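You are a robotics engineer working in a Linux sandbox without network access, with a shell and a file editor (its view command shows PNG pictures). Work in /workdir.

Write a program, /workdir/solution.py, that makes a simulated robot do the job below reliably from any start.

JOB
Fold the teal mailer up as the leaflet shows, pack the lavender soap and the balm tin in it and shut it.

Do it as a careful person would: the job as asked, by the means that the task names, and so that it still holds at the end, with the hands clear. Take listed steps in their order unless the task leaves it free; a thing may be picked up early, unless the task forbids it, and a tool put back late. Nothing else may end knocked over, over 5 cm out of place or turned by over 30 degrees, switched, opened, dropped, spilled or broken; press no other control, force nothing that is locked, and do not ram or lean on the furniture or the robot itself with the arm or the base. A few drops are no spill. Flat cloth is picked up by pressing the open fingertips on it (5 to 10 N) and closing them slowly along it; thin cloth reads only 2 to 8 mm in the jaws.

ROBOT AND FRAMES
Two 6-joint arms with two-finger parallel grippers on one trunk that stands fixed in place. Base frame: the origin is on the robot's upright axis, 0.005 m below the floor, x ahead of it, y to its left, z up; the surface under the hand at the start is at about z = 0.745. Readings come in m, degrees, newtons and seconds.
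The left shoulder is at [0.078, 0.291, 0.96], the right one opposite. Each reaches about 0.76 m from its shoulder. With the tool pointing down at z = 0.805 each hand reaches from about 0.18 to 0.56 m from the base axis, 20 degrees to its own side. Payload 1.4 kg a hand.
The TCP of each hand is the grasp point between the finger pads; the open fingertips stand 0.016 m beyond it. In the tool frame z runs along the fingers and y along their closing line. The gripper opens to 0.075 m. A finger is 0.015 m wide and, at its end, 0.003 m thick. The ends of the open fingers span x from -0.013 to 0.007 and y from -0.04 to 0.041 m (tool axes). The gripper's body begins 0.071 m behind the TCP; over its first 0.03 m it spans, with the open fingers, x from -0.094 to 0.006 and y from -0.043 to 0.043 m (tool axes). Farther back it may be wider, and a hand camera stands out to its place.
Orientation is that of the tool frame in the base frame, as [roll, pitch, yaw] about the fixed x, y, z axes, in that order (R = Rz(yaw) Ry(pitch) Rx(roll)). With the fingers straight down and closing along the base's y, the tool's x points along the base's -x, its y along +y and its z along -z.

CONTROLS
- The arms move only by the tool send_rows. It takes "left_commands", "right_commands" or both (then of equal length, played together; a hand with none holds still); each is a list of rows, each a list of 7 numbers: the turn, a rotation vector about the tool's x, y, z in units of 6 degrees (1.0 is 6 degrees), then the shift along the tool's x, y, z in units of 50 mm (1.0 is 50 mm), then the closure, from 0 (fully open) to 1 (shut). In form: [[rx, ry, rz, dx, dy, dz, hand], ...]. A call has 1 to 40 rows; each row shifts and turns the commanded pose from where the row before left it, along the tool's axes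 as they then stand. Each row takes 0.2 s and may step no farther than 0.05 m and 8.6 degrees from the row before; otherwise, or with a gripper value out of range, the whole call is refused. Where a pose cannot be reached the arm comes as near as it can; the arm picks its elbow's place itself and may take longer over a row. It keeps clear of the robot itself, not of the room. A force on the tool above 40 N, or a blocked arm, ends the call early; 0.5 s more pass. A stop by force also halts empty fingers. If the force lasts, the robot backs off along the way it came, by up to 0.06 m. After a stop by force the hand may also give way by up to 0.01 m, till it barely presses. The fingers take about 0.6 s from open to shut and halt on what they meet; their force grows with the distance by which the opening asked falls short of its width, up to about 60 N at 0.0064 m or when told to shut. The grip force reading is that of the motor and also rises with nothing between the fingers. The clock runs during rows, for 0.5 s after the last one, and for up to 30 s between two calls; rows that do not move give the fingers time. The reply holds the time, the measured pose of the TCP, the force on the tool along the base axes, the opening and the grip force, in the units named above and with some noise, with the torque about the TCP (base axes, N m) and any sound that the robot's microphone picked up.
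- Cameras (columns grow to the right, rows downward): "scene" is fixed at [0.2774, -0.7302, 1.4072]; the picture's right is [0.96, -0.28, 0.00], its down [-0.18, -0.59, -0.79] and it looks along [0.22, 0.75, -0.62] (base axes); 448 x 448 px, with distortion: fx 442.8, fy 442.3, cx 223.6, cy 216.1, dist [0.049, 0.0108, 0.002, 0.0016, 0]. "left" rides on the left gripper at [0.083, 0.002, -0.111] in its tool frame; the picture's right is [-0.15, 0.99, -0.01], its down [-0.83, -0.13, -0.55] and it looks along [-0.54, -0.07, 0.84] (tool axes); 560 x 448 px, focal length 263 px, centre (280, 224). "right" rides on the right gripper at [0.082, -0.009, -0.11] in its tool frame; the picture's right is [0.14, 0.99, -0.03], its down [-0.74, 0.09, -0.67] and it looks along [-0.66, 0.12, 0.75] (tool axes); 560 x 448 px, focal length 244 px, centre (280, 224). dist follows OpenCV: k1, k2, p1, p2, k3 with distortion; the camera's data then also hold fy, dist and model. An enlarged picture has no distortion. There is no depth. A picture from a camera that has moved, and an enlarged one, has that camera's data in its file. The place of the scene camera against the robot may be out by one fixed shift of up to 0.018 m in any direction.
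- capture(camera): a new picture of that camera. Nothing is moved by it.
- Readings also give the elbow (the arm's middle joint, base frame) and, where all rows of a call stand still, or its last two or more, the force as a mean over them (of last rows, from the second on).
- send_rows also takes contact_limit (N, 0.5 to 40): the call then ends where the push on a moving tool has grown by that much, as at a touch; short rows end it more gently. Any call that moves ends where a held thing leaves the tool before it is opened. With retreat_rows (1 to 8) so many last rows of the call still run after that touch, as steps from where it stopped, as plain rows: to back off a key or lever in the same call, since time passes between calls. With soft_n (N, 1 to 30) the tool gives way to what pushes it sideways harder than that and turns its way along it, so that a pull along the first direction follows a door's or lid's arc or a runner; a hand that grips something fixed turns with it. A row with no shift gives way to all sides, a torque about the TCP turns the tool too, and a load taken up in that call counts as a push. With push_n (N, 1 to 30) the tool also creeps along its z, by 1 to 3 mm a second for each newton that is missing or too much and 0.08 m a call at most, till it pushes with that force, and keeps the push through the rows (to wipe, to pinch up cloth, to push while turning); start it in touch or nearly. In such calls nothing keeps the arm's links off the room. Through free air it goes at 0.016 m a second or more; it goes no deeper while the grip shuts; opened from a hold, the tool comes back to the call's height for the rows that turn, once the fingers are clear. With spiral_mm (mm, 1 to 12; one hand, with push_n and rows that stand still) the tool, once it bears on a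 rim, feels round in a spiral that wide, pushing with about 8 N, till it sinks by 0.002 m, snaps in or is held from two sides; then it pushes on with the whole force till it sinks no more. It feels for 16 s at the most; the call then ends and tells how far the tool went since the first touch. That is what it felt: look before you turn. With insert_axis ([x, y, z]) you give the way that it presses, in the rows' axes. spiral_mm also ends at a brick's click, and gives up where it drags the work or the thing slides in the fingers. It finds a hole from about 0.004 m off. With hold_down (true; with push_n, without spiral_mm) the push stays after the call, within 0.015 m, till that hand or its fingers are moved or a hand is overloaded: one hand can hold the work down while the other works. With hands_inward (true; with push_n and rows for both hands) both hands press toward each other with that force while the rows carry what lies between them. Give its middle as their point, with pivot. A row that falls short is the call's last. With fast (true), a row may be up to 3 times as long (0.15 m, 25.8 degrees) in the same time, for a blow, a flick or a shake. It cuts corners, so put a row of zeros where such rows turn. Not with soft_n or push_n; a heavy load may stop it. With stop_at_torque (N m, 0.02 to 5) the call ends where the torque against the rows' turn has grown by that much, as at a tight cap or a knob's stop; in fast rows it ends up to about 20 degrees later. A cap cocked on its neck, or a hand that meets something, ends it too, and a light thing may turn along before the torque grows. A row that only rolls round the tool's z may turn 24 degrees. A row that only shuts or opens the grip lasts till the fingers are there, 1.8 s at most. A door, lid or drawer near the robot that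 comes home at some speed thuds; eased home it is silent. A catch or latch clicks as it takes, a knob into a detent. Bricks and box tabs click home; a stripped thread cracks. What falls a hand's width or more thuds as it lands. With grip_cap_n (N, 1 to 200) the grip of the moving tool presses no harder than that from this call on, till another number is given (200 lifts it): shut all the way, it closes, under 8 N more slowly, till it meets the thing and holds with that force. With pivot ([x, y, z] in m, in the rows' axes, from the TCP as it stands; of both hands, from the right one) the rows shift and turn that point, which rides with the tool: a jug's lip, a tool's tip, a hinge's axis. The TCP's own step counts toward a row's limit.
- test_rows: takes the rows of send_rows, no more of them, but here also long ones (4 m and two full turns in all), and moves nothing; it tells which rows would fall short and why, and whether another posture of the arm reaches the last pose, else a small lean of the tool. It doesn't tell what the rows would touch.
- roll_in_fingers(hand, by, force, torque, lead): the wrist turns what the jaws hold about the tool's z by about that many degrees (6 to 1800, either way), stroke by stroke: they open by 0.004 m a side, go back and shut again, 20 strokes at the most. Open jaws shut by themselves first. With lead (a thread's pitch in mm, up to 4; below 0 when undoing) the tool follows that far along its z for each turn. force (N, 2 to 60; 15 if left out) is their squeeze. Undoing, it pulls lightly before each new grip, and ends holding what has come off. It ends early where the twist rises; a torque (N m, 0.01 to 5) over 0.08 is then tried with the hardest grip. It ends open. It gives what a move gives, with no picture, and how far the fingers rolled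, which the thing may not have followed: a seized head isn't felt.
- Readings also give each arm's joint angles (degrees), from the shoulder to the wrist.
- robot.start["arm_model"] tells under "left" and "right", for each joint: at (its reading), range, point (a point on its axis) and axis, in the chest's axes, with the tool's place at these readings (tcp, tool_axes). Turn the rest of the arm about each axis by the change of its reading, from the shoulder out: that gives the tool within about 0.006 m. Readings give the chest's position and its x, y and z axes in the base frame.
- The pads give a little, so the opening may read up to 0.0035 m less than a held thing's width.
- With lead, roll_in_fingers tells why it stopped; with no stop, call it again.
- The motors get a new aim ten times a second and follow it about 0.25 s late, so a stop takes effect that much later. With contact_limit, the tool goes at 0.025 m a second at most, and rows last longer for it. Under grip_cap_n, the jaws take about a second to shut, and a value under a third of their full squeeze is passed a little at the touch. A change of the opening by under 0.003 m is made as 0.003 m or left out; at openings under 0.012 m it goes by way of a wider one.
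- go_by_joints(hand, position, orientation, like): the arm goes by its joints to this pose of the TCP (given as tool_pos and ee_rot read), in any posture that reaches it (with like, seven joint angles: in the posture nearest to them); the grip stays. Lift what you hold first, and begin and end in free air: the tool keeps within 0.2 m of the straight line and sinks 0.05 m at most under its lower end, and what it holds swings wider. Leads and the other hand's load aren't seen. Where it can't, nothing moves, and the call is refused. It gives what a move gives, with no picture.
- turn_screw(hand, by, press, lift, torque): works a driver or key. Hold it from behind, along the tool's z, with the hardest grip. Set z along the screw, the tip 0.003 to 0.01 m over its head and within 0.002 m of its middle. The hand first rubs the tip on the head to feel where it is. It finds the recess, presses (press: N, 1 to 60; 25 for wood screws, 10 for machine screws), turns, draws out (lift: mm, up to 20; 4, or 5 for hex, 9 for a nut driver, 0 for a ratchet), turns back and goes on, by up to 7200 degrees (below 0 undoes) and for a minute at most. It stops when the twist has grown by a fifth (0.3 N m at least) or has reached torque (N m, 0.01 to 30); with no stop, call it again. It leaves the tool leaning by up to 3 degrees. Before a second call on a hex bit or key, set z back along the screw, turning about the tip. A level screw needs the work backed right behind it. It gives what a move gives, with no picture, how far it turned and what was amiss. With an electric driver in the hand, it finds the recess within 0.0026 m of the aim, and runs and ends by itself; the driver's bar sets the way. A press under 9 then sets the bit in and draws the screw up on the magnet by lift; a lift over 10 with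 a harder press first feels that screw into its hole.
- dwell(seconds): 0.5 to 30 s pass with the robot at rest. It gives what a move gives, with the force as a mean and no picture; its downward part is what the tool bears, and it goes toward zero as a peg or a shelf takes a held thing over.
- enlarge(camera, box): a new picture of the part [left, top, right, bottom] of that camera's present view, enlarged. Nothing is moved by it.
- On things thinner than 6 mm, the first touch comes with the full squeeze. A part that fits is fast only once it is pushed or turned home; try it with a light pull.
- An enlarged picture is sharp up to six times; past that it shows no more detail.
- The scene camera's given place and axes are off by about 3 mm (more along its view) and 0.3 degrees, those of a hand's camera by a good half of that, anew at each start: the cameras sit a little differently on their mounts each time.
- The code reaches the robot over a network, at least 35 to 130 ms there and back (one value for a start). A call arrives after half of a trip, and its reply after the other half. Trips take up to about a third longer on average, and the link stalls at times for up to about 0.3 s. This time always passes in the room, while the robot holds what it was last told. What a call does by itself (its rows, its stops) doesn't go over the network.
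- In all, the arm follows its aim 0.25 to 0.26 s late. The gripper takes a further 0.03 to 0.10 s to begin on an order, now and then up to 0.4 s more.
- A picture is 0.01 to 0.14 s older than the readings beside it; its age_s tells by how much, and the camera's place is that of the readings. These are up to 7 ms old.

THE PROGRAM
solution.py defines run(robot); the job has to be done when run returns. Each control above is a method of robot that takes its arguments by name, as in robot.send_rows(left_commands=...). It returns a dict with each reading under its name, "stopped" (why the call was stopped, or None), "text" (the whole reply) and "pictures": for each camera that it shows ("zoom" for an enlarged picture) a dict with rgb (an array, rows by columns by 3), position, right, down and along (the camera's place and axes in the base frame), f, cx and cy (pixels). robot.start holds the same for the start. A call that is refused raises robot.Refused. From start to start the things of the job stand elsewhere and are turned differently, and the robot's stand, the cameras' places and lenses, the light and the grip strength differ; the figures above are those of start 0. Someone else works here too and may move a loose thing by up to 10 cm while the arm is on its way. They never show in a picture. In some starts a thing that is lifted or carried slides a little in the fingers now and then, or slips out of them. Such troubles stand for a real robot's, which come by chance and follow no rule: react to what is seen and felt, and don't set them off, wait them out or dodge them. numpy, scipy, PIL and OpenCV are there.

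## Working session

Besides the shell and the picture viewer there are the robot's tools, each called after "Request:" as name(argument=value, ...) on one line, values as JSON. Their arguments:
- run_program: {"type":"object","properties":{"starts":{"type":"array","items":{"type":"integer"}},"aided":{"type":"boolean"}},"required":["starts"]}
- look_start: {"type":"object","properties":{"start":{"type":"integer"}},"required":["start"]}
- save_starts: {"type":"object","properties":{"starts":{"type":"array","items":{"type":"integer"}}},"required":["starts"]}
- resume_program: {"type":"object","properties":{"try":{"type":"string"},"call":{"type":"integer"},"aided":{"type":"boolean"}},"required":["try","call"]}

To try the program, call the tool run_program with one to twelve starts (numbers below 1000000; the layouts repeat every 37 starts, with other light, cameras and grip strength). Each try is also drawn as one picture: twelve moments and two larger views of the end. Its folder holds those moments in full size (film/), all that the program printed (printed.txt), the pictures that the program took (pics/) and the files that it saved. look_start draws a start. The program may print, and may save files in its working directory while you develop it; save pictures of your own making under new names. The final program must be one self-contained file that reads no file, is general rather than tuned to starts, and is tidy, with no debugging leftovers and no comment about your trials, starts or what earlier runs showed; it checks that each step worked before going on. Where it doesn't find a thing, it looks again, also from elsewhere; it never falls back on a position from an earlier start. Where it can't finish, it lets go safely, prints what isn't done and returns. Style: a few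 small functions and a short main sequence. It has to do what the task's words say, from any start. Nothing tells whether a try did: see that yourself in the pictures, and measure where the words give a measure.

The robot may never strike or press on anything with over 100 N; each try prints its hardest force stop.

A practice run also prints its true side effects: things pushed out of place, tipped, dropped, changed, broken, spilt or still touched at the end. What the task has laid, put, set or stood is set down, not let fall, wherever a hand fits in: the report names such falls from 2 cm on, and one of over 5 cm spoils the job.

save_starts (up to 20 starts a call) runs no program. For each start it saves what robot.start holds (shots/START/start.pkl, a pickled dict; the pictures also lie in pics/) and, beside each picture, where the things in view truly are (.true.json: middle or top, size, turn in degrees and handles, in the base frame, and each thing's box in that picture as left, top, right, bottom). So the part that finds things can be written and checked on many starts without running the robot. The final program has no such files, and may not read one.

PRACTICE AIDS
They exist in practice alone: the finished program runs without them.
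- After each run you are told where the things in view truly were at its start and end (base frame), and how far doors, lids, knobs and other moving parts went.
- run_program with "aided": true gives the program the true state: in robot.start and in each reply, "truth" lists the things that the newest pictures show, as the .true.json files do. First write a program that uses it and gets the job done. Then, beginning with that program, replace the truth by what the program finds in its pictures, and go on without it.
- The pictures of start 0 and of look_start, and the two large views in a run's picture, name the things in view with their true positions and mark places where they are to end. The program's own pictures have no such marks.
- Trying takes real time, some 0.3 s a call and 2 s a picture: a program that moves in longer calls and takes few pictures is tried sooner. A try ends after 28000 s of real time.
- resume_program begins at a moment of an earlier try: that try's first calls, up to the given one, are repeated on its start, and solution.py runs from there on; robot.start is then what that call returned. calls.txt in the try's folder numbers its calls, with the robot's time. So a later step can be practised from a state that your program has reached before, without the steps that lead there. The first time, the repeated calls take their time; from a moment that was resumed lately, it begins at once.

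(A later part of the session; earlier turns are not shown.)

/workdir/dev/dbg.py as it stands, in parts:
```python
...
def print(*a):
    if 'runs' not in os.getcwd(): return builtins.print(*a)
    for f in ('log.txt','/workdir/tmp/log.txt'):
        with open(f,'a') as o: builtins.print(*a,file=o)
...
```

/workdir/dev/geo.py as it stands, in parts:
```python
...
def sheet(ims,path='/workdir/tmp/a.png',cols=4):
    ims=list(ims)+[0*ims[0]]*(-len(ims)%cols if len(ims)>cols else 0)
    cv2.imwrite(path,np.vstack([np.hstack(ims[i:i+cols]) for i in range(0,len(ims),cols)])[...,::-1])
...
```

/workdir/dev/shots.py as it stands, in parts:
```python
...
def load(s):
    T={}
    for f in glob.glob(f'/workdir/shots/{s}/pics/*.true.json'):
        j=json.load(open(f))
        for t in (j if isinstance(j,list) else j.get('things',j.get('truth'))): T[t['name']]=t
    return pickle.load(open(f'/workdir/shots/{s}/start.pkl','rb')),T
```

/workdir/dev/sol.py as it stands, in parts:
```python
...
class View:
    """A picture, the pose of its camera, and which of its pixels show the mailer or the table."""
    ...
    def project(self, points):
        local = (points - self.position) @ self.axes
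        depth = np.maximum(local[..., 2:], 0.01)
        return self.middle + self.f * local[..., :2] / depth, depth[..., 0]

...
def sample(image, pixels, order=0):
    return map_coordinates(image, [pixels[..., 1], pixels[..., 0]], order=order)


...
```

```bash
cd /workdir && cat dev/dbg.py dev/geo.py dev/build.py dev/shots.py solution.py tmp/t1.py
```

```text
import sys,os,builtins,pickle; sys.path.insert(0,'/workdir/dev')
import sol
from geo import *
def print(*a):
    if 'runs' not in os.getcwd(): return builtins.print(*a)
    for f in ('log.txt','/workdir/tmp/log.txt'):
        with open(f,'a') as o: builtins.print(*a,file=o)
NAMES={'front wall':'front','back wall':'back','lid':'lid','tuck flap':'tuck'}
for w,s in(('left',-1),('right',1)):
    for a,b in(('front ear','front ear'),('back ear','back ear'),('outer wall','outer'),('wall top','top'),('inner wall','inner'),('lid wing','wing')): NAMES[w+' '+a]=(b,s)
def short(k): return k[0].upper() if isinstance(k,str) else ''.join(w[0] for w in k[0].split())+'+-'[k[1]<0]
class Spy:
    """wraps robot: counts calls, keeps truth"""
    def __init__(s,robot,state=None,fresh=0):
        open('/workdir/tmp/log.txt','w').close(); s.robot=robot; s.start=robot.start; s.Refused=robot.Refused; s.pics=[]; s.verbose=False; s.chunk=40; s.n=0; s.T={}; s.mem={}; s.r=robot.start
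        if state:
            arms,s.sc,s.n,s.T,s.mem=pickle.load(open('/workdir/runs/'+state+'.pkl','rb')); s.rig=Rig.__new__(Rig); s.rig.__dict__.update(arms); s.rig.robot=s; s.rig.__dict__.setdefault('clicks',0); [a.__dict__.setdefault('wanted',(*a.command,a.gap)) for a in s.rig.arms.values()]
        else: s.sc=robot.start['pictures']['scene']; s.rig=Rig(s)
        s.take(robot.start)
        if fresh:
            s.n=fresh
            for a in s.rig.arms.values(): a.read(robot.start); a.gap=0 if robot.start[a.name+'_finger_force']>10 else a.opening; a.give_in()
        if state: s.rig.read(robot.start); s.rig.anchor(); s.rig.send({h:[a.wanted] for h,a in s.rig.arms.items()})
    def take(s,r):
        for t in r.get('truth') or []: s.T[t['name']]=t
    def __getattr__(s,name):
        def call(**kw):
            n=max([len(v) for k,v in kw.items() if k.endswith('_commands')]+[0])
            if n>s.chunk:
                for i in range(0,n,s.chunk):
                    r=call(**{k:v[i:i+s.chunk] if k.endswith('_commands') else v for k,v in kw.items()})
                    if r['stopped']: break
                return r
            r=getattr(s.robot,name)(**kw); s.n+=1; s.take(r)
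            if 'left_tool_pos' in r: s.r=r
            ex={k:v for k,v in r.items() if not(k.startswith(('left_','right_','chest','left joints','right joints','stopped in')) or k in('text','time_s','truth','pictures','stops so far')) and v}
            if ex: print('   #',s.n,str(ex)[:260])
            if s.verbose and name=='send_rows': [a.read(r) for a in s.rig.arms.values()]; s.log('.',[h for h in SIDE if h+'_commands' in kw])
            return r
        return call
    def mark(s,name):
        pickle.dump(({k:v for k,v in s.rig.__dict__.items() if k!='robot'},s.sc,s.n,s.T,s.mem),open(name+'.pkl','wb')); print('MARK',os.path.basename(os.getcwd())+'/'+name,'call',s.n)
    def box(s):
        m=s.T['teal mailer']; b=Mailer(m['centre'],m['yaw'],{NAMES[k[12:]]:t['now'] for k,t in s.T.items() if 'now' in t})
        P=[(b.at(*PANELS[NAMES[t['name'][12:]]][1]+([0,np.mean([min(p[1] for p in PANELS[NAMES[t['name'][12:]]][3]),max(p[1] for p in PANELS[NAMES[t['name'][12:]]][3])]),0] if not isinstance(NAMES[t['name'][12:]],str) else 0),NAMES[t['name'][12:]]),t['pivot']) for t in s.r.get('truth') or [] if 'now' in t and 'ear' not in t['name'] and 'wing' not in t['name']]
        if len(P)>2 and m['tilt']<2:
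            a,c=(np.array([b.centre]+[p[i] for p in P]) for i in(0,1)); a0,c0=a-a.mean(0),c-c.mean(0)
            d=np.clip(np.degrees(np.cross(a0,c0)[:,2].sum()/(a0[:,:2]**2).sum()),-.5,.5); b.yaw+=d
        return b
    def log(s,tag='',hs=()):
        o=f"[{s.n}] {tag} "
        if 'teal mailer' not in s.T: return print(o)
        m=s.T['teal mailer']; b=s.box(); o+=f"box{(b.centre*1000).round().astype(int)} y{b.yaw:.0f} t{m['tilt']} "
        for h in ([hs] if isinstance(hs,str) else hs):
            a=s.rig[h]; o+=f"{h[0]}{(b.axes().T@(a.now.tip-b.centre)*1000).round().astype(int)} e{(b.axes().T@(a.now.tip-a.aim.tip)*1000).round().astype(int)} f{(b.axes().T@s.r[h+'_wrist_force']).round().astype(int)} g{a.opening:.1f} "
        for t in s.r.get('truth') or []:
            if t['name'] in('lavender soap','balm tin') and np.linalg.norm(t['centre']-b.centre)<.12: o+=t['name'].split()[1]+str((b.axes().T@(t['centre']-b.centre)*1000).round().astype(int))+' '
        print(' '.join(o.split()).replace('[ ','[')+' '+' '.join(f"{short(k)}{v:.0f}" for k in PANELS for v in [b.folds.get(k,0)] if abs(v)>1.4))
    def add(s,I,tag):
        I=cv2.resize(I,(int(I.shape[1]*336/I.shape[0]),336),interpolation=cv2.INTER_AREA); c=(I.shape[1]-336)//2; I=np.ascontiguousarray(I[:,c:c+336]); cv2.putText(I,f'{s.n} {tag}',(3,14),0,0.5,(255,0,0),1)
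        s.pics.append(I); k=(len(s.pics)-1)//12
        for d in('','/workdir/tmp/'): sheet(s.pics[12*k:],f'{d}sheet{k}.png')
    def snap(s,tag='',w=0.17,at=None,cam='scene'):
        if cam!='scene': im=s.capture(camera=cam)['pictures'][cam]
        else:
            sc=s.sc; d=(s.box().centre+0.05*Z if at is None else at)-sc['position']; z=d@sc['along']; u=sc['cx']+sc['f']*d@sc['right']/z; v=sc['cy']+sc['f']*d@sc['down']/z; k=sc['f']*w/z
            hh,ww=sc['rgb'].shape[:2]; k=min(k,hh/2-1); u=np.clip(u,k,ww-k); v=np.clip(v,k,hh-k)
            im=s.enlarge(camera='scene',box=[int(u-k),int(v-k),int(u+k),int(v+k)])['pictures']['zoom']
        s.add((255*(im['rgb']/255)**.7).astype(np.uint8),tag)
    def draw(s,tag='',az=200,el=30,w=0.17):
        b=s.box(); s.add(render(b,[(s.rig[h].now,s.rig[h].opening) for h in SIDE],b.centre+0.06*Z,az,el,w),tag)
def calibrate_dev(d,m):
    import model
    rig=d.rig; obs=[]
    for h in SIDE:
        for w in view_poses(rig[h],m):
            rig.swing(h,w); im=d.capture(camera=h)['pictures'][h]; C=model.camR(im); f=model.fitflat(im,C.T@m.axes(),C.T@(m.centre-im['position']))
            if f and f[3]>80 and f[4]<1: obs.append((h,rig[h].q.copy(),rig[h].heading.copy(),im,f))
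            else: print('bad view',h,f and f[3:5])
        rig.swing(h,park(h,m))
    MU=np.r_[Arm.USUAL_ERRORS,np.zeros(6)]; SD=np.r_[1,1,1,2,2,2,0.08,0.04,0.04,0.2,0.2,0.3,0.2,0.3,[0.2]*3,[2]*3]; n=20; rows=[];ys=[]; c=m.centre;B=m.axes()
    for h,q,side,im,f in obs:
        a=rig[h]; R,t,info=f[:3]; C=model.camR(im); Ct=B@R.T; pt=c-Ct@t; dR=Ct@C.T
        p,Rt=a.forward(q)[:2]; tip=p+Rt@a.TIP; lever=tip-im['position']; e=np.r_[pt+dR@lever-tip,rotvec(dR)]
        M=np.zeros((6,2*n+4)); k=list(SIDE).index(h)*n; g=np.radians(1)
        M[:,k:k+n]=np.hstack([a.jacobian(q)@a.error_terms(q,side),np.vstack([np.cross(Rt.T,lever).T,Rt])*g,np.vstack([Rt,0*Rt])*1e-3])
        M[:3,-4:-1]=-np.eye(3)*1e-3; M[:,-1]=-np.r_[np.cross(Z,tip-c),Z]*g
        G=np.block([[Ct@np.cross(np.eye(3),C.T@lever).T,Ct],[Ct,np.zeros((3,3))]])
        S=G@np.linalg.inv(info)@G.T+np.diag([0.0006**2]*3+[np.radians(.13)**2]*3); L=np.linalg.inv(np.linalg.cholesky(S)); rows.append(L@M); ys.append(L@e)
    rows=np.array(rows); ys=np.array(ys); mu=np.r_[MU,MU,0,0,0,0]; sd=np.r_[SD,SD,.5,.5,.5,.3]; w=np.ones(len(ys))
    for it in range(5):
        M=(rows*w[:,None,None]).reshape(-1,len(mu)); y=(ys*w[:,None]).ravel()
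        x=mu+np.linalg.solve(M.T@M+np.diag(sd**-2.),M.T@(y-M@mu)); r=np.linalg.norm(ys-rows@x,axis=1); w=1/np.sqrt(1+(r/5)**2)
    for i,h in enumerate(SIDE): rig[h].errors=x[i*n:i*n+14]; rig[h].mount=x[i*n+14:i*n+20]; print(h,np.round(x[i*n:i*n+n],2).tolist())
    print('box',x[-4:],'res',r)
def park(h,m): s=SIDE[h]; return Way(np.array([.3,s*.3,m.centre[2]+.2]),tool(-Z,-X+s*Y),75)
def view_poses(arm,m):
    s=SIDE[arm.name]; out=[]
    for y,x,hgt,az,side,fwd in((.22,.37,.14,180,45,0),(.12,.42,.12,170,25,15),(.15,.33,.15,120,0,0),(.2,.42,.16,70,25,0),(.05,.3,.14,150,0,15),(.03,.36,.13,90,0,0),(-.02,.4,.13,200,20,20),(.06,.33,.13,190,-25,15)):
        R=rot(X,-s*side)@rot(Y,-fwd)@tool(-Z,rot(Z,s*az)@X); w=Way(np.array([x,s*y,m.centre[2]+hgt]),R,75)
        if arm.margin(w.tip,R)>3: out.append(w)
        else: print('unreachable view',y,x)
    return out
class TrueEyes:
    def __init__(s,d): s.d=d; s.box=d.box()
    def look(s,*a,**k):
        s.box=s.d.box(); s.d.log('look',list(SIDE)); return s.box
    def find(s,name):
        s.d.capture(camera='scene'); t=s.d.T[{'soap':'lavender soap','tin':'balm tin'}[name]]; return namedtuple('Thing','centre yaw')(np.array(t['centre']),t['yaw'])

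def trace(d,*names,chunk=40,snap=False):
    """verbose logging inside these functions of sol"""
    for n in names:
        def w(*a,f=getattr(sol,n),n=n,**k):
            old=d.verbose,d.chunk; d.verbose,d.chunk=True,chunk; print('>',n)
            try: return f(*a,**k)
            finally:
                d.verbose,d.chunk=old
                if snap: d.snap(n)
        setattr(sol,n,w)
# offline geometry: gripper point clouds, clearance, simple renderer
import sys; sys.path.insert(0,'/workdir/dev')
from sol import *
import pickle
from scipy.spatial import ConvexHull, cKDTree
np.set_printoptions(precision=1,suppress=True,linewidth=200)
def boxv(x,y,z): return np.array([(a,b,c) for a in x for b in y for c in z],float)
def cyl(c,ax,r,h,n=12):
    F=tool(np.array(ax,float),np.array([.3,.5,.8])); t=np.arange(n)*2*np.pi/n
    return np.array([np.array(c)+F@[r*np.cos(a),r*np.sin(a),k*h/2] for a in t for k in(-1,1)])
def parts(gap):
    g=gap/2; P={}
    for s in(1,-1):
        P['f%d'%s]=np.array([(x,s*(g+k*t),z) for x,z,t in((6,16,3),(-7,16,3),(6,-12,6),(-35,-12,6)) for k in(0,1)],float)
        P['F%d'%s]=np.array([(x,s*(g+k*t),z) for x,z,t in((6,-12,6),(-35,-12,6),(6,-60,18),(-62,-38,14),(-80,-60,18)) for k in(0,1)],float)
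    P['plate']=boxv((-96,6),(-45,45),(-60,-85)); P['motor']=cyl((-44,0,-130),Z,30,90); P['cam']=boxv((77,103),(-16,16),(-109,-135)); P['brk']=boxv((0,80),(-8,8),(-128,-136))
    P['wrist']=cyl((-44,0,-190),X,32,80)
    return P
def solids(way,gap): return {k:way.tip+(v*MM-Arm.TIP)@way.axes.T for k,v in parts(gap).items()}
def inpoly(poly,p): return np.array([cv2.pointPolygonTest(np.array(poly,'f'),(float(x),float(y)),False)>=0 for x,y in p])
_PP={}
def panelpts(k):
    if k not in _PP:
        a=np.array(PANELS[k][3],float); g=np.mgrid[a[:,0].min():a[:,0].max():4,a[:,1].min():a[:,1].max():4].reshape(2,-1).T
        e=np.vstack([np.linspace(p,q,int(np.linalg.norm(q-p)/3)+2) for p,q in zip(a,np.roll(a,-1,0))]); g=np.vstack([g[inpoly(a,g)],e]); _PP[k]=np.c_[g,0*g[:,0]]*MM
    return _PP[k]
def sd(v,P): E=ConvexHull(v).equations; return (P@E[:,:3].T+E[:,3]).max(1)
def nm(k): return k if isinstance(k,str) else k[0]+'+-'[k[1]<0]
def clear(way,gap,m,z0,lim=6):
    S=solids(way,gap); out=[]
    for k,v in S.items():
        d=(v[:,2].min()-z0)/MM
        if d<lim: out.append(f'{k}:table {d:.0f}')
        if m:
            for p in PANELS:
                R,t=m.frame(p); d=sd(v,panelpts(p)@R.T+t).min()/MM-1.5
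                if d<lim: out.append(f'{k}:{nm(p)} {d:.0f}')
    return out
def dense(v):
    h=ConvexHull(v); w=np.random.default_rng(0).dirichlet([.4]*3,30); return np.vstack([v]+[w@v[t] for t in h.simplices])
def between(w1,g1,w2,g2):
    A=solids(w1,g1);B=solids(w2,g2)
    return min((round(sd(a,dense(b)).min()/MM),k,j) for k,a in A.items() for j,b in B.items())
def render(m,hands,at,az=200,el=30,w=0.25,n=336,z0=None):
    d=-rot(Z,az)@rot(Y,-el)@X; r=unit(np.cross(d,Z)); C=np.column_stack([r,np.cross(d,r),d]); T=[]
    pr=lambda P:((np.array(P)-at)@C)*[n/2/w,n/2/w,1]+[n/2,n/2,0]
    if m:
        for k,v in PANELS.items():
            nr=m.axes(k)[:,2]; T.append(([m.at(x,y,0,k) for x,y in v[3]],nr,(90,200,200) if nr@d<0 else (40,150,110),1))
    for (way,gap),col in zip(hands,((200,130,110),(130,130,220))):
        for v in solids(way,gap).values():
            h=ConvexHull(v); T+=[(v[t],e[:3],col,0) for t,e in zip(h.simplices,h.equations) if e[:3]@d<0]
    I=np.full((n,n,3),235,np.uint8); D=np.full((n,n),9.); yy,xx=np.mgrid[:n,:n]
    for P,nr,col,edge in T:
        u=pr(P); M=np.zeros((n,n),np.uint8); q=(u[:,:2]*16).astype(np.int32); cv2.fillPoly(M,[q],1,shift=4)
        if edge: cv2.polylines(M,[q],True,2,shift=4)
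        k=M>0; a=np.linalg.lstsq(np.c_[u[:,:2],np.ones(len(u))],u[:,2],rcond=None)[0]; z=np.clip(a[0]*xx[k]+a[1]*yy[k]+a[2],u[:,2].min(),u[:,2].max())-(M[k]==2)*.001
        ok=z<D[k]; i,j=yy[k][ok],xx[k][ok]; D[i,j]=z[ok]; I[i,j]=np.where((M[i,j]==2)[:,None],20,np.array(col)*(0.55+0.45*abs(nr@unit(d-Z+.4*r))))
    return I
def sheet(ims,path='/workdir/tmp/a.png',cols=4):
    ims=list(ims)+[0*ims[0]]*(-len(ims)%cols if len(ims)>cols else 0)
    cv2.imwrite(path,np.vstack([np.hstack(ims[i:i+cols]) for i in range(0,len(ims),cols)])[...,::-1])
def arms(s=0):
    r=pickle.load(open(f'/workdir/shots/{s}/start.pkl','rb')); return {h:Arm(h,r) for h in SIDE}
import glob
src=''.join(open(f).read() for f in sorted(glob.glob('/workdir/src/*.py')))
open('/workdir/dev/sol.py','w').write(src)
import json,glob,pickle,numpy as np
def load(s):
    T={}
    for f in glob.glob(f'/workdir/shots/{s}/pics/*.true.json'):
        j=json.load(open(f))
        for t in (j if isinstance(j,list) else j.get('things',j.get('truth'))): T[t['name']]=t
    return pickle.load(open(f'/workdir/shots/{s}/start.pkl','rb')),T
import sys; sys.path.insert(0,'/workdir/dev')
from dbg import *
def run(robot):
    d=Spy(robot,'062_start0/a'); rig=d.rig; eyes=TrueEyes(d); box=eyes.look()
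    rig.move_both({h:[rig[h].aim] for h in SIDE})
    leave_ridges(rig,box); eyes.look()
    sol.pack(rig,eyes,'tin',-1); sol.pack(rig,eyes,'soap',1); rig.shift('right',.15*X-.1*Y); d.capture(camera='scene'); d.snap(); rig.swing('right',parked('right',box)); d.mark('a')
    trace(d,'press_lid')
    fold_wings(rig,eyes); d.mark('b')
    sol.tuck_in(rig,eyes); d.mark('c'); sol.press_lid(rig,eyes); rig.shift('right',.15*X-.1*Y); rig.wait(20); d.log('end'); d.snap()
import sys,time
sys.path.insert(0,'/workdir/dev')
from geo import *
import shots
def und(im):
    if 'dist' not in im: return im
    K=np.array([[im['f'],0,im['cx']-.5],[0,im['fy'],im['cy']-.5],[0,0,1]]); K2=K.copy(); K2[1,1]=im['f']
    return {**im,'rgb':cv2.undistort(im['rgb'],K,np.array(im['dist']),None,K2)}
for s in range(20):
    r,T=shots.load(s); m=T['teal mailer']; V={c:View(und(im)) for c,im in r['pictures'].items()}; t=time.time()
    b=search_blank(list(V.values()),.742); o=f"{s} {(b.centre-m['centre'])*1000} {wrap(b.yaw-m['yaw']):.0f} {time.time()-t:.1f}s"
    B=Mailer(m['centre'],m['yaw'])
    for c,v in V.items():
        t=time.time(); f=fit([v],B,np.r_[np.zeros(20),[15]*3,[4 if c!='scene' else .3]*3])
        o+=f" |{c[0]} {f.matched:.0f}/{f.missed:.0f} {np.degrees(np.linalg.norm(rotvec(v.axes@v.given[1].T))):.1f}"
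        for n,k in(('soap','lavender soap'),('tin','balm tin')):
            th=spot(v,n,m['centre'][2]-.0015)
            if th: o+=f" {n[0]}{np.linalg.norm((th.centre-T[k]['centre'])[:2])*1000:.0f}"+(f"/{(th.yaw-T[k]['yaw']+90)%180-90:.0f}" if n=='soap' else '')
    print(o,f'{time.time()-t:.1f}s')
```

```bash
cd /workdir && cat dev/model.py dev/calib.py; ls runs | tail -5; ls runs/079*/ runs/079*/a | head -40; du -sh runs; df -h . | tail -1; cat shots/0/pics/*scene.true.json | head -c 2500
```

```text
import numpy as np, cv2
from scipy.spatial.transform import Rotation as Ro
from scipy.ndimage import map_coordinates
from kin import rodr
def mirror(h): return h+[(-x,y) for x,y in h[::-1]]
PAN={'base':(None,None,None,mirror([(88.3,-56.5),(88.3,56.5)])),
 'F':('base',(0,-56.5),(-1,0),mirror([(4,-111.3),(9,-115),(11,-121.5),(85,-121.5),(85,-56.5)])),
 'B':('base',(0,56.5),(1,0),mirror([(85,56.5),(85,121.4)])),
 'L':('B',(0,121.4),(1,0),mirror([(77,121.4),(77,231.1)])),
 'T':('L',(0,231.1),(1,0),mirror([(72.3,231.1),(72.3,270),(70.5,278),(66.5,284.5),(60,288.7),(52,290.3)]))}
for k,s in (('l',-1),('r',1)):
    def side(p): return [(s*x,y) for x,y in p][::s]
    ear=[(85,60),(134,60),(137.5,64),(137.5,103.5),(113,117.3),(85,119.3)]
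    PAN[k+'be']=('B',(s*85,0),(0,-s),side(ear))
    PAN[k+'fe']=('F',(s*85,0),(0,-s),side([(x,-y) for x,y in ear[::-1]]))
    PAN[k+'o']=('base',(s*88.3,0),(0,-s),side([(88.3,-57.8),(153.3,-57.8),(153.3,57.8),(88.3,57.8)]))
    PAN[k+'t']=(k+'o',(s*153.3,0),(0,-s),side([(153.3,-53.5),(160,-53.5),(160,53.5),(153.3,53.5)]))
    PAN[k+'i']=(k+'t',(s*160,0),(0,-s),side([(160,-53.3),(223.5,-50.5),(223.5,50.5),(160,53.3)]))
    PAN[k+'w']=('L',(s*77,0),(0,-s),side([(77,124.5),(95,130),(104,135.6),(116,147.3),(132.7,171),(132.7,205.3),(77,224.5)]))
def frames(ang):
    T={}
    for k,(par,pv,ax,_) in PAN.items():
        if par is None: T[k]=(np.eye(3),np.zeros(3)); continue
        r=rodr((*ax,0),np.radians(ang.get(k,0))); p=np.array([*pv,0])/1000; R,t=T[par]; T[k]=(R@r,t+R@(p-r@p))
    return T
def inside(poly,p):
    a=np.array(poly,float); b=np.roll(a,-1,0); x,y=p[:,:1],p[:,1:2]
    with np.errstate(divide='ignore',invalid='ignore'):
        return (((a[:,1]>y)!=(b[:,1]>y))&(x<a[:,0]+(y-a[:,1])*(b[:,0]-a[:,0])/(b[:,1]-a[:,1]))).sum(1)%2==1
def outline(step=4):
    P=[];N=[]
    for k,(_,_,_,poly) in PAN.items():
        a=np.array(poly,float)
        for p,q in zip(a,np.roll(a,-1,0)):
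            L=np.linalg.norm(q-p); n=max(1,int(L/step)); t=(q-p)/L
            for i in range(n): P.append(p+(q-p)*(i+.5)/n); N.append([t[1],-t[0]])
    P=np.array(P);N=np.array(N); ok=np.ones(len(P),bool)
    for k,v in PAN.items():
        for d in (1,5): ok&=~inside(v[3],P+d*N)
    return np.c_[P[ok],np.full(ok.sum(),1.5)]/1000,np.c_[N[ok],np.zeros(ok.sum())]
def camR(im): return np.column_stack([im['right'],im['down'],im['along']])
def proj(im,pc):
    x,y=pc[...,0]/pc[...,2],pc[...,1]/pc[...,2]
    if 'dist' in im:
        k1,k2,p1,p2,k3=im['dist']; r=x*x+y*y; g=1+r*(k1+r*(k2+r*k3)); x,y=x*g+2*p1*x*y+p2*(r+2*x*x),y*g+p1*(r+2*y*y)+2*p2*x*y
    return np.stack([im['cx']+im['f']*x,im['cy']+im.get('fy',im['f'])*y],-1)-0.5
def tealness(rgb):
    I=cv2.GaussianBlur(rgb.astype('f'),(0,0),0.7); return (I[...,1]-I[...,0])/(I[...,1]+I[...,0]+10), I
OUT=outline()
def fitflat(im,R,t,ranges=(40,25,12,6,4)):
    """R,t: box->camera"""
    T,I=tealness(im['rgb']); D=I[...,1]-I[...,0]; P,N=OUT; h,w=T.shape
    for rg in ranges:
        pc=P@R.T+t; u=proj(im,pc); tg=np.cross([0,0,1],N); d=proj(im,(P+1e-3*tg)@R.T+t)-u; n=np.c_[d[:,1],-d[:,0]]; n/=np.linalg.norm(n,axis=1)[:,None]
        n*=np.sign(np.sum(n*(proj(im,(P+1e-3*N)@R.T+t)-u),1))[:,None]
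        s=np.arange(-rg-6,rg+6.01,0.5); U=u[:,None]+s[None,:,None]*n[:,None]
        pr=map_coordinates(T,[U[...,1],U[...,0]],order=1,cval=0); dd=map_coordinates(I[...,1]+I[...,2]-2*I[...,0],[U[...,1],U[...,0]],order=1,cval=0)
        k=np.arange(12,len(s)-12); g=dd[:,k-1]-dd[:,k+1]; ok=(pr[:,k-5]>0.15)&(pr[:,k+11]<-0.05)
        sc=np.where(ok,g,0)*np.exp(-(s[k]/rg)**2/2); j=sc.argmax(1); v=(sc.max(1)>3)&(pc[:,2]>0.03)
        tgt=(u+s[k][j][:,None]*n)[v]; nv=n[v]; Pv=P[v]
        if v.sum()<20: return None
        for it in range(6):
            def res(x): return np.sum((proj(im,(Pv@R.T+t)@Ro.from_rotvec(x[:3]).as_matrix().T+x[3:])-tgt)*nv,1)
            r=res(np.zeros(6)); J=np.stack([(res(e*1e-5)-r)/1e-5 for e in np.eye(6)],1); W=1/(1+(r/(rg/6))**2)
            A=(J.T*W)@J; x=-np.linalg.solve(A+np.diag([10]*3+[100]*3)*rg**2,(J.T*W)@r); Q=Ro.from_rotvec(x[:3]).as_matrix(); R=Q@R; t=Q@t+x[3:]
    return R,t,A,int(v.sum()),float(np.median(np.abs(r))),(Pv,tgt,nv,r)
from lib import *
from model import *
MU=np.r_[np.zeros(6),-0.15,0.04,0.04,0.3,0.1,0.3,0.1,0.3,np.zeros(6)]
SD=np.r_[1,1,1,2,2,2,0.08,0.04,0.04,0.2,0.2,0.3,0.2,0.3,[0.2]*3,[2]*3]
def calibrate(A,obs,c,B,boxsd=(10,10,10,1)):
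    """obs: (h,q,side,im,fit)"""
    n=len(MU); rows=[];ys=[]
    for h,q,side,im,f in obs:
        a=A[h]; R,t,info=f[:3]; C=camR(im); Ct=B@R.T; pt=c-Ct@t; dR=Ct@C.T
        p,Rt,J,P=a.fk(q,True); tip=p+Rt@TIP; ax=J[3:].T; J=np.vstack([np.cross(ax,tip-P).T,ax.T]); lever=tip-im['position']
        e=np.r_[pt+dR@lever-tip,Ro.from_matrix(dR).as_rotvec()]
        M=np.zeros((6,2*n+4)); k=H.index(h)*n; d=np.radians(1)
        M[:,k:k+n]=np.hstack([J@a.feat(q,side),np.vstack([np.cross(Rt.T,lever).T,Rt])*d,np.vstack([Rt,0*Rt])*1e-3])
        M[:3,-4:-1]=-np.eye(3)*1e-3; M[:,-1]=-np.r_[np.cross(Z,tip-c),Z]*d
        G=np.block([[Ct@np.cross(np.eye(3),C.T@lever).T,Ct],[Ct,np.zeros((3,3))]])
        S=G@np.linalg.inv(info)@G.T+np.diag([0.0006**2]*3+[np.radians(.13)**2]*3); L=np.linalg.inv(np.linalg.cholesky(S))
        rows.append(L@M); ys.append(L@e)
    rows=np.array(rows); ys=np.array(ys); mu=np.r_[MU,MU,0,0,0,0]; sd=np.r_[SD,SD,boxsd]; w=np.ones(len(ys))
    for it in range(5):
        M=(rows*w[:,None,None]).reshape(-1,len(mu)); y=(ys*w[:,None]).ravel()
        x=mu+np.linalg.solve(M.T@M+np.diag(sd**-2.),M.T@(y-M@mu)); r=np.linalg.norm(ys-rows@x,axis=1); w=1/np.sqrt(1+(r/5)**2)
    for i,h in enumerate(H): A[h].theta=x[i*n:i*n+14]; A[h].mount=x[i*n+14:i*n+20]; print(h,np.round(x[i*n:i*n+n],2).tolist())
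    print('box',x[-4:],'res',r)
    return c+x[-4:-1]/1000,rot(Z,x[-1])@B
075_start0
076_start0
077_start0
078_start0
079_start0
runs/079_start0/:
a.pkl
b.pkl
c.pkl
calls.txt
film
film.png
log.txt
pics
printed.txt
sheet0.png
solution.py
507M	runs
/dev/vda        252G  2.1G   80G   3% /
{"time_s": 0.0, "things": [{"name": "teal mailer", "centre": [0.424, 0.087, 0.747], "size": [0.176, 0.113, 0.003], "yaw": 111.0, "tilt": 0, "foot_top_z": [0.745, 0.748], "box": [142, 190, 223, 246]}, {"name": "lavender soap", "centre": [0.304, -0.266, 0.756], "size": [0.077, 0.049, 0.021], "yaw": 176.0, "tilt": 0, "foot_top_z": [0.745, 0.767], "box": [131, 329, 181, 369]}, {"name": "teal mailer inside", "top": [0.421, 0.086, 0.748], "size": [0.132, 0.086], "yaw": 111.0}, {"name": "balm tin", "centre": [0.436, 0.391, 0.754], "size": [0.049, 0.049, 0.018], "yaw": -72.0, "tilt": 0, "foot_top_z": [0.745, 0.763], "box": [155, 143, 171, 157]}, {"name": "teal mailer right back ear", "centre": [0.304, 0.159, 0.747], "handles": [[0.3, 0.179, 0.747]], "moves": "turns", "axis": [0.94, 0.35, 0.0], "pivot": [0.311, 0.135, 0.747], "now": 0.0, "shut_open": [90.0, 0.0], "box": [115, 198, 142, 217]}, {"name": "teal mailer right lid wing", "centre": [0.224, 0.119, 0.747], "handles": [[0.205, 0.138, 0.747]], "moves": "turns", "axis": [0.94, 0.35, 0.0], "pivot": [0.234, 0.098, 0.747], "now": 0.0, "shut_open": [90.0, 0.0], "box": [77, 215, 119, 236]}, {"name": "teal mailer right outer wall", "centre": [0.382, 0.201, 0.747], "moves": "turns", "axis": [0.94, 0.35, 0.0], "pivot": [0.393, 0.17, 0.747], "now": -0.0, "shut_open": [90.0, 0.0], "box": [129, 179, 181, 206]}, {"name": "teal mailer right wall top", "centre": [0.369, 0.234, 0.747], "moves": "turns", "axis": [0.94, 0.35, 0.0], "pivot": [0.37, 0.231, 0.747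], "now": 0.0, "shut_open": [90.0, 0.0], "box": [130, 179, 167, 193]}, {"name": "teal mailer back wall", "centre": [0.341, 0.056, 0.747], "moves": "turns", "axis": [-0.35, 0.94, 0.0], "pivot": [0.372, 0.067, 0.747], "now": -0.0, "shut_open": [90.0, 0.0], "box": [118, 207, 181, 258]}, {"name": "teal mailer left lid wing", "centre": [0.295, -0.07, 0.747], "handles": [[0.293, -0.096, 0.747]], "moves": "turns", "axis": [-0.94, -0.35, 0.0], "pivot": [0.288, -0.046, 0.747], "now": 0.0, "shut_open": [90.0, 0.0], "box": [109, 255, 155, 289]}, {"name": "teal mailer right inner wall", "centre": [0.357, 0.267, 0.747], "handles": [[0.348, 0.29, 0.747]], "moves": "turns", "axis": [0.94, 0.35, 0.0], "pivot": [0.368, 0.237, 0.747], "now": 0.0, "shut_open": [90.0, 0.0], "box": [119, 169, 166, 193]}, {"name": "teal mailer lid", "centre": [0.259, 0.025, 0.747], "moves": "turns", "axis": [-0.35, 0.94, 0.0], "pivot": [0.311, 0.044, 0.747], "now": -0.0, "shut_open": [90.0, 0.0], "box": [75, 21ls: cannot access 'runs/079*/a': No such file or directory
```

```bash
cd /workdir && cat tmp/top.py; cat > tmp/t3.py <<'E'
import sys
sys.path.insert(0,'/workdir/dev')
from geo import *
import shots
from t1u import und
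ims=[]
for s in range(20):
    r,T=shots.load(s); m=T['teal mailer']; v=View(und(r['pictures']['scene']))
    g=np.dstack([*np.mgrid[0.9:-0.1:-.005,0.9:-0.9:-.005],np.full((200,360),m['centre'][2])]); p=v.project(g)[0]
    I=np.dstack([sample(v.rgb[...,k],p) for k in range(3)]).astype(np.uint8).copy()
    for x0,x1,y0,y1 in((.36,.52,.36,.52),(.36,.52,-.36,-.52)): cv2.rectangle(I,(int((.9-y0)/.005),int((.9-x0)/.005)),(int((.9-y1)/.005),int((.9-x1)/.005)),(255,0,0),1)
    cv2.putText(I,str(s),(3,14),0,.5,(255,255,0)); ims.append(I)
    print(s,np.round(m['centre'][:2],2).tolist(),m['yaw'],*[(np.round(T[k]['centre'][:2],2).tolist(),T[k]['yaw']) for k in('lavender soap','balm tin') if k in T])
sheet(ims,cols=4)
E
cat > tmp/t1u.py <<'E'
import numpy as np,cv2
def und(im):
    if 'dist' not in im: return im
    K=np.array([[im['f'],0,im['cx']-.5],[0,im['fy'],im['cy']-.5],[0,0,1]]); K2=K.copy(); K2[1,1]=im['f']
    return {**im,'rgb':cv2.undistort(im['rgb'],K,np.array(im['dist']),None,K2)}
E
cd tmp && python3 t3.py
```

```text
import sys; sys.path.insert(0,'/workdir/dev')
import pickle, numpy as np, cv2, json
from model import *
out=[]
for s in range(20):
    r=pickle.load(open(f'shots/{s}/start.pkl','rb'))
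    T={t['name']:t for t in json.load(open(f'shots/{s}/pics/000_scene.true.json'))['things']}
    z=T['teal mailer']['centre'][2]
    xs=np.arange(0.9,0.0,-0.004); ys=np.arange(0.7,-0.7,-0.004)
    P=np.stack([*np.meshgrid(xs,ys,indexing='ij'),np.full((len(xs),len(ys)),z)],-1)
    O=np.zeros((*P.shape[:2],3),np.uint8)
    for c in ('left','right','scene'):
        im=r['pictures'][c]; pc=(P-im['position'])@camR(im); u=proj(im,pc).astype('f'); h,w=im['rgb'].shape[:2]
        ok=(pc[...,2]>0.02)&(u[...,0]>0)&(u[...,0]<w-1)&(u[...,1]>0)&(u[...,1]<h-1)
        I=cv2.remap(im['rgb'],u[...,0],u[...,1],cv2.INTER_LINEAR)
        if c=='scene': ok&=(O.sum(-1)==0)|(I.max(-1).astype(int)-I.min(-1)>0.25*I.max(-1))
        O[ok]=I[ok]
    O=(255*(O/255)**0.7).astype(np.uint8)
    for x in (0.2,0.4,0.6,0.8): cv2.line(O,(0,int((0.9-x)/0.004)),(350,int((0.9-x)/0.004)),(255,0,0),1)
    for y in (-0.4,0,0.4): cv2.line(O,(int((0.7-y)/0.004),0),(int((0.7-y)/0.004),225),(255,0,0),1)
    cv2.putText(O,str(s),(3,15),0,0.6,(255,255,0),2); O[:,-2:]=255; O[-2:]=255
    out.append(O)
cv2.imwrite('tmp/a.png',np.vstack([np.hstack(out[i:i+4]) for i in range(0,20,4)])[...,::-1])
0 [0.42, 0.09] 111.0 ([0.3, -0.27], 176.0) ([0.44, 0.39], -72.0)
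1 [0.44, -0.0] -132.0 ([0.34, -0.4], 98.0) ([0.5, 0.25], 106.0)
2 [0.4, 0.02] -121.0 ([0.49, -0.28], -108.0) ([0.51, 0.29], -58.0)
3 [0.25, 0.12] -98.0 ([0.39, -0.11], -10.0) ([0.4, 0.42], 158.0)
4 [0.37, -0.0] 58.0 ([0.34, -0.28], 53.0) ([0.36, 0.28], -57.0)
5 [0.44, 0.14] -132.0 ([0.41, -0.21], -79.0) ([0.28, 0.33], -24.0)
6 [0.4, -0.04] 164.0 ([0.35, -0.38], -127.0) ([0.4, 0.22], -13.0)
7 [0.4, 0.12] 166.0 ([0.33, 0.46], -56.0) ([0.37, -0.31], 153.0)
8 [0.47, -0.0] -131.0 ([0.37, -0.32], 37.0) ([0.41, 0.32], -84.0)
9 [0.48, 0.07] -70.0 ([0.59, -0.21], -162.0) ([0.59, 0.32], 156.0)
10 [0.42, 0.17] 57.0 ([0.58, -0.1], 67.0) ([0.28, 0.5], -106.0)
11 [0.34, -0.02] -104.0 ([0.25, -0.33], 178.0) ([0.48, 0.16], -169.0)
12 [0.36, 0.24] -145.0 ([0.36, -0.12], 110.0) ([0.47, 0.49], 178.0)
13 [0.44, 0.03] -37.0 ([0.39, -0.24], 147.0) ([0.52, 0.4], -60.0)
14 [0.37, 0.11] -30.0 ([0.31, -0.1], 63.0) ([0.3, 0.4], -124.0)
15 [0.36, 0.0] -127.0 ([0.31, -0.36], 74.0) ([0.29, 0.38], -62.0)
16 [0.45, 0.0] -49.0 ([0.51, -0.29], 152.0) ([0.56, 0.4], 72.0)
17 [0.5, 0.07] 175.0 ([0.3, -0.4], 141.0) ([0.37, 0.31], 39.0)
18 [0.44, -0.18] 3.0 ([0.4, 0.19], -157.0) ([0.37, -0.46], -112.0)
19 [0.4, -0.1] -113.0 ([0.36, 0.23], 75.0) ([0.34, -0.37], 57.0)
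```

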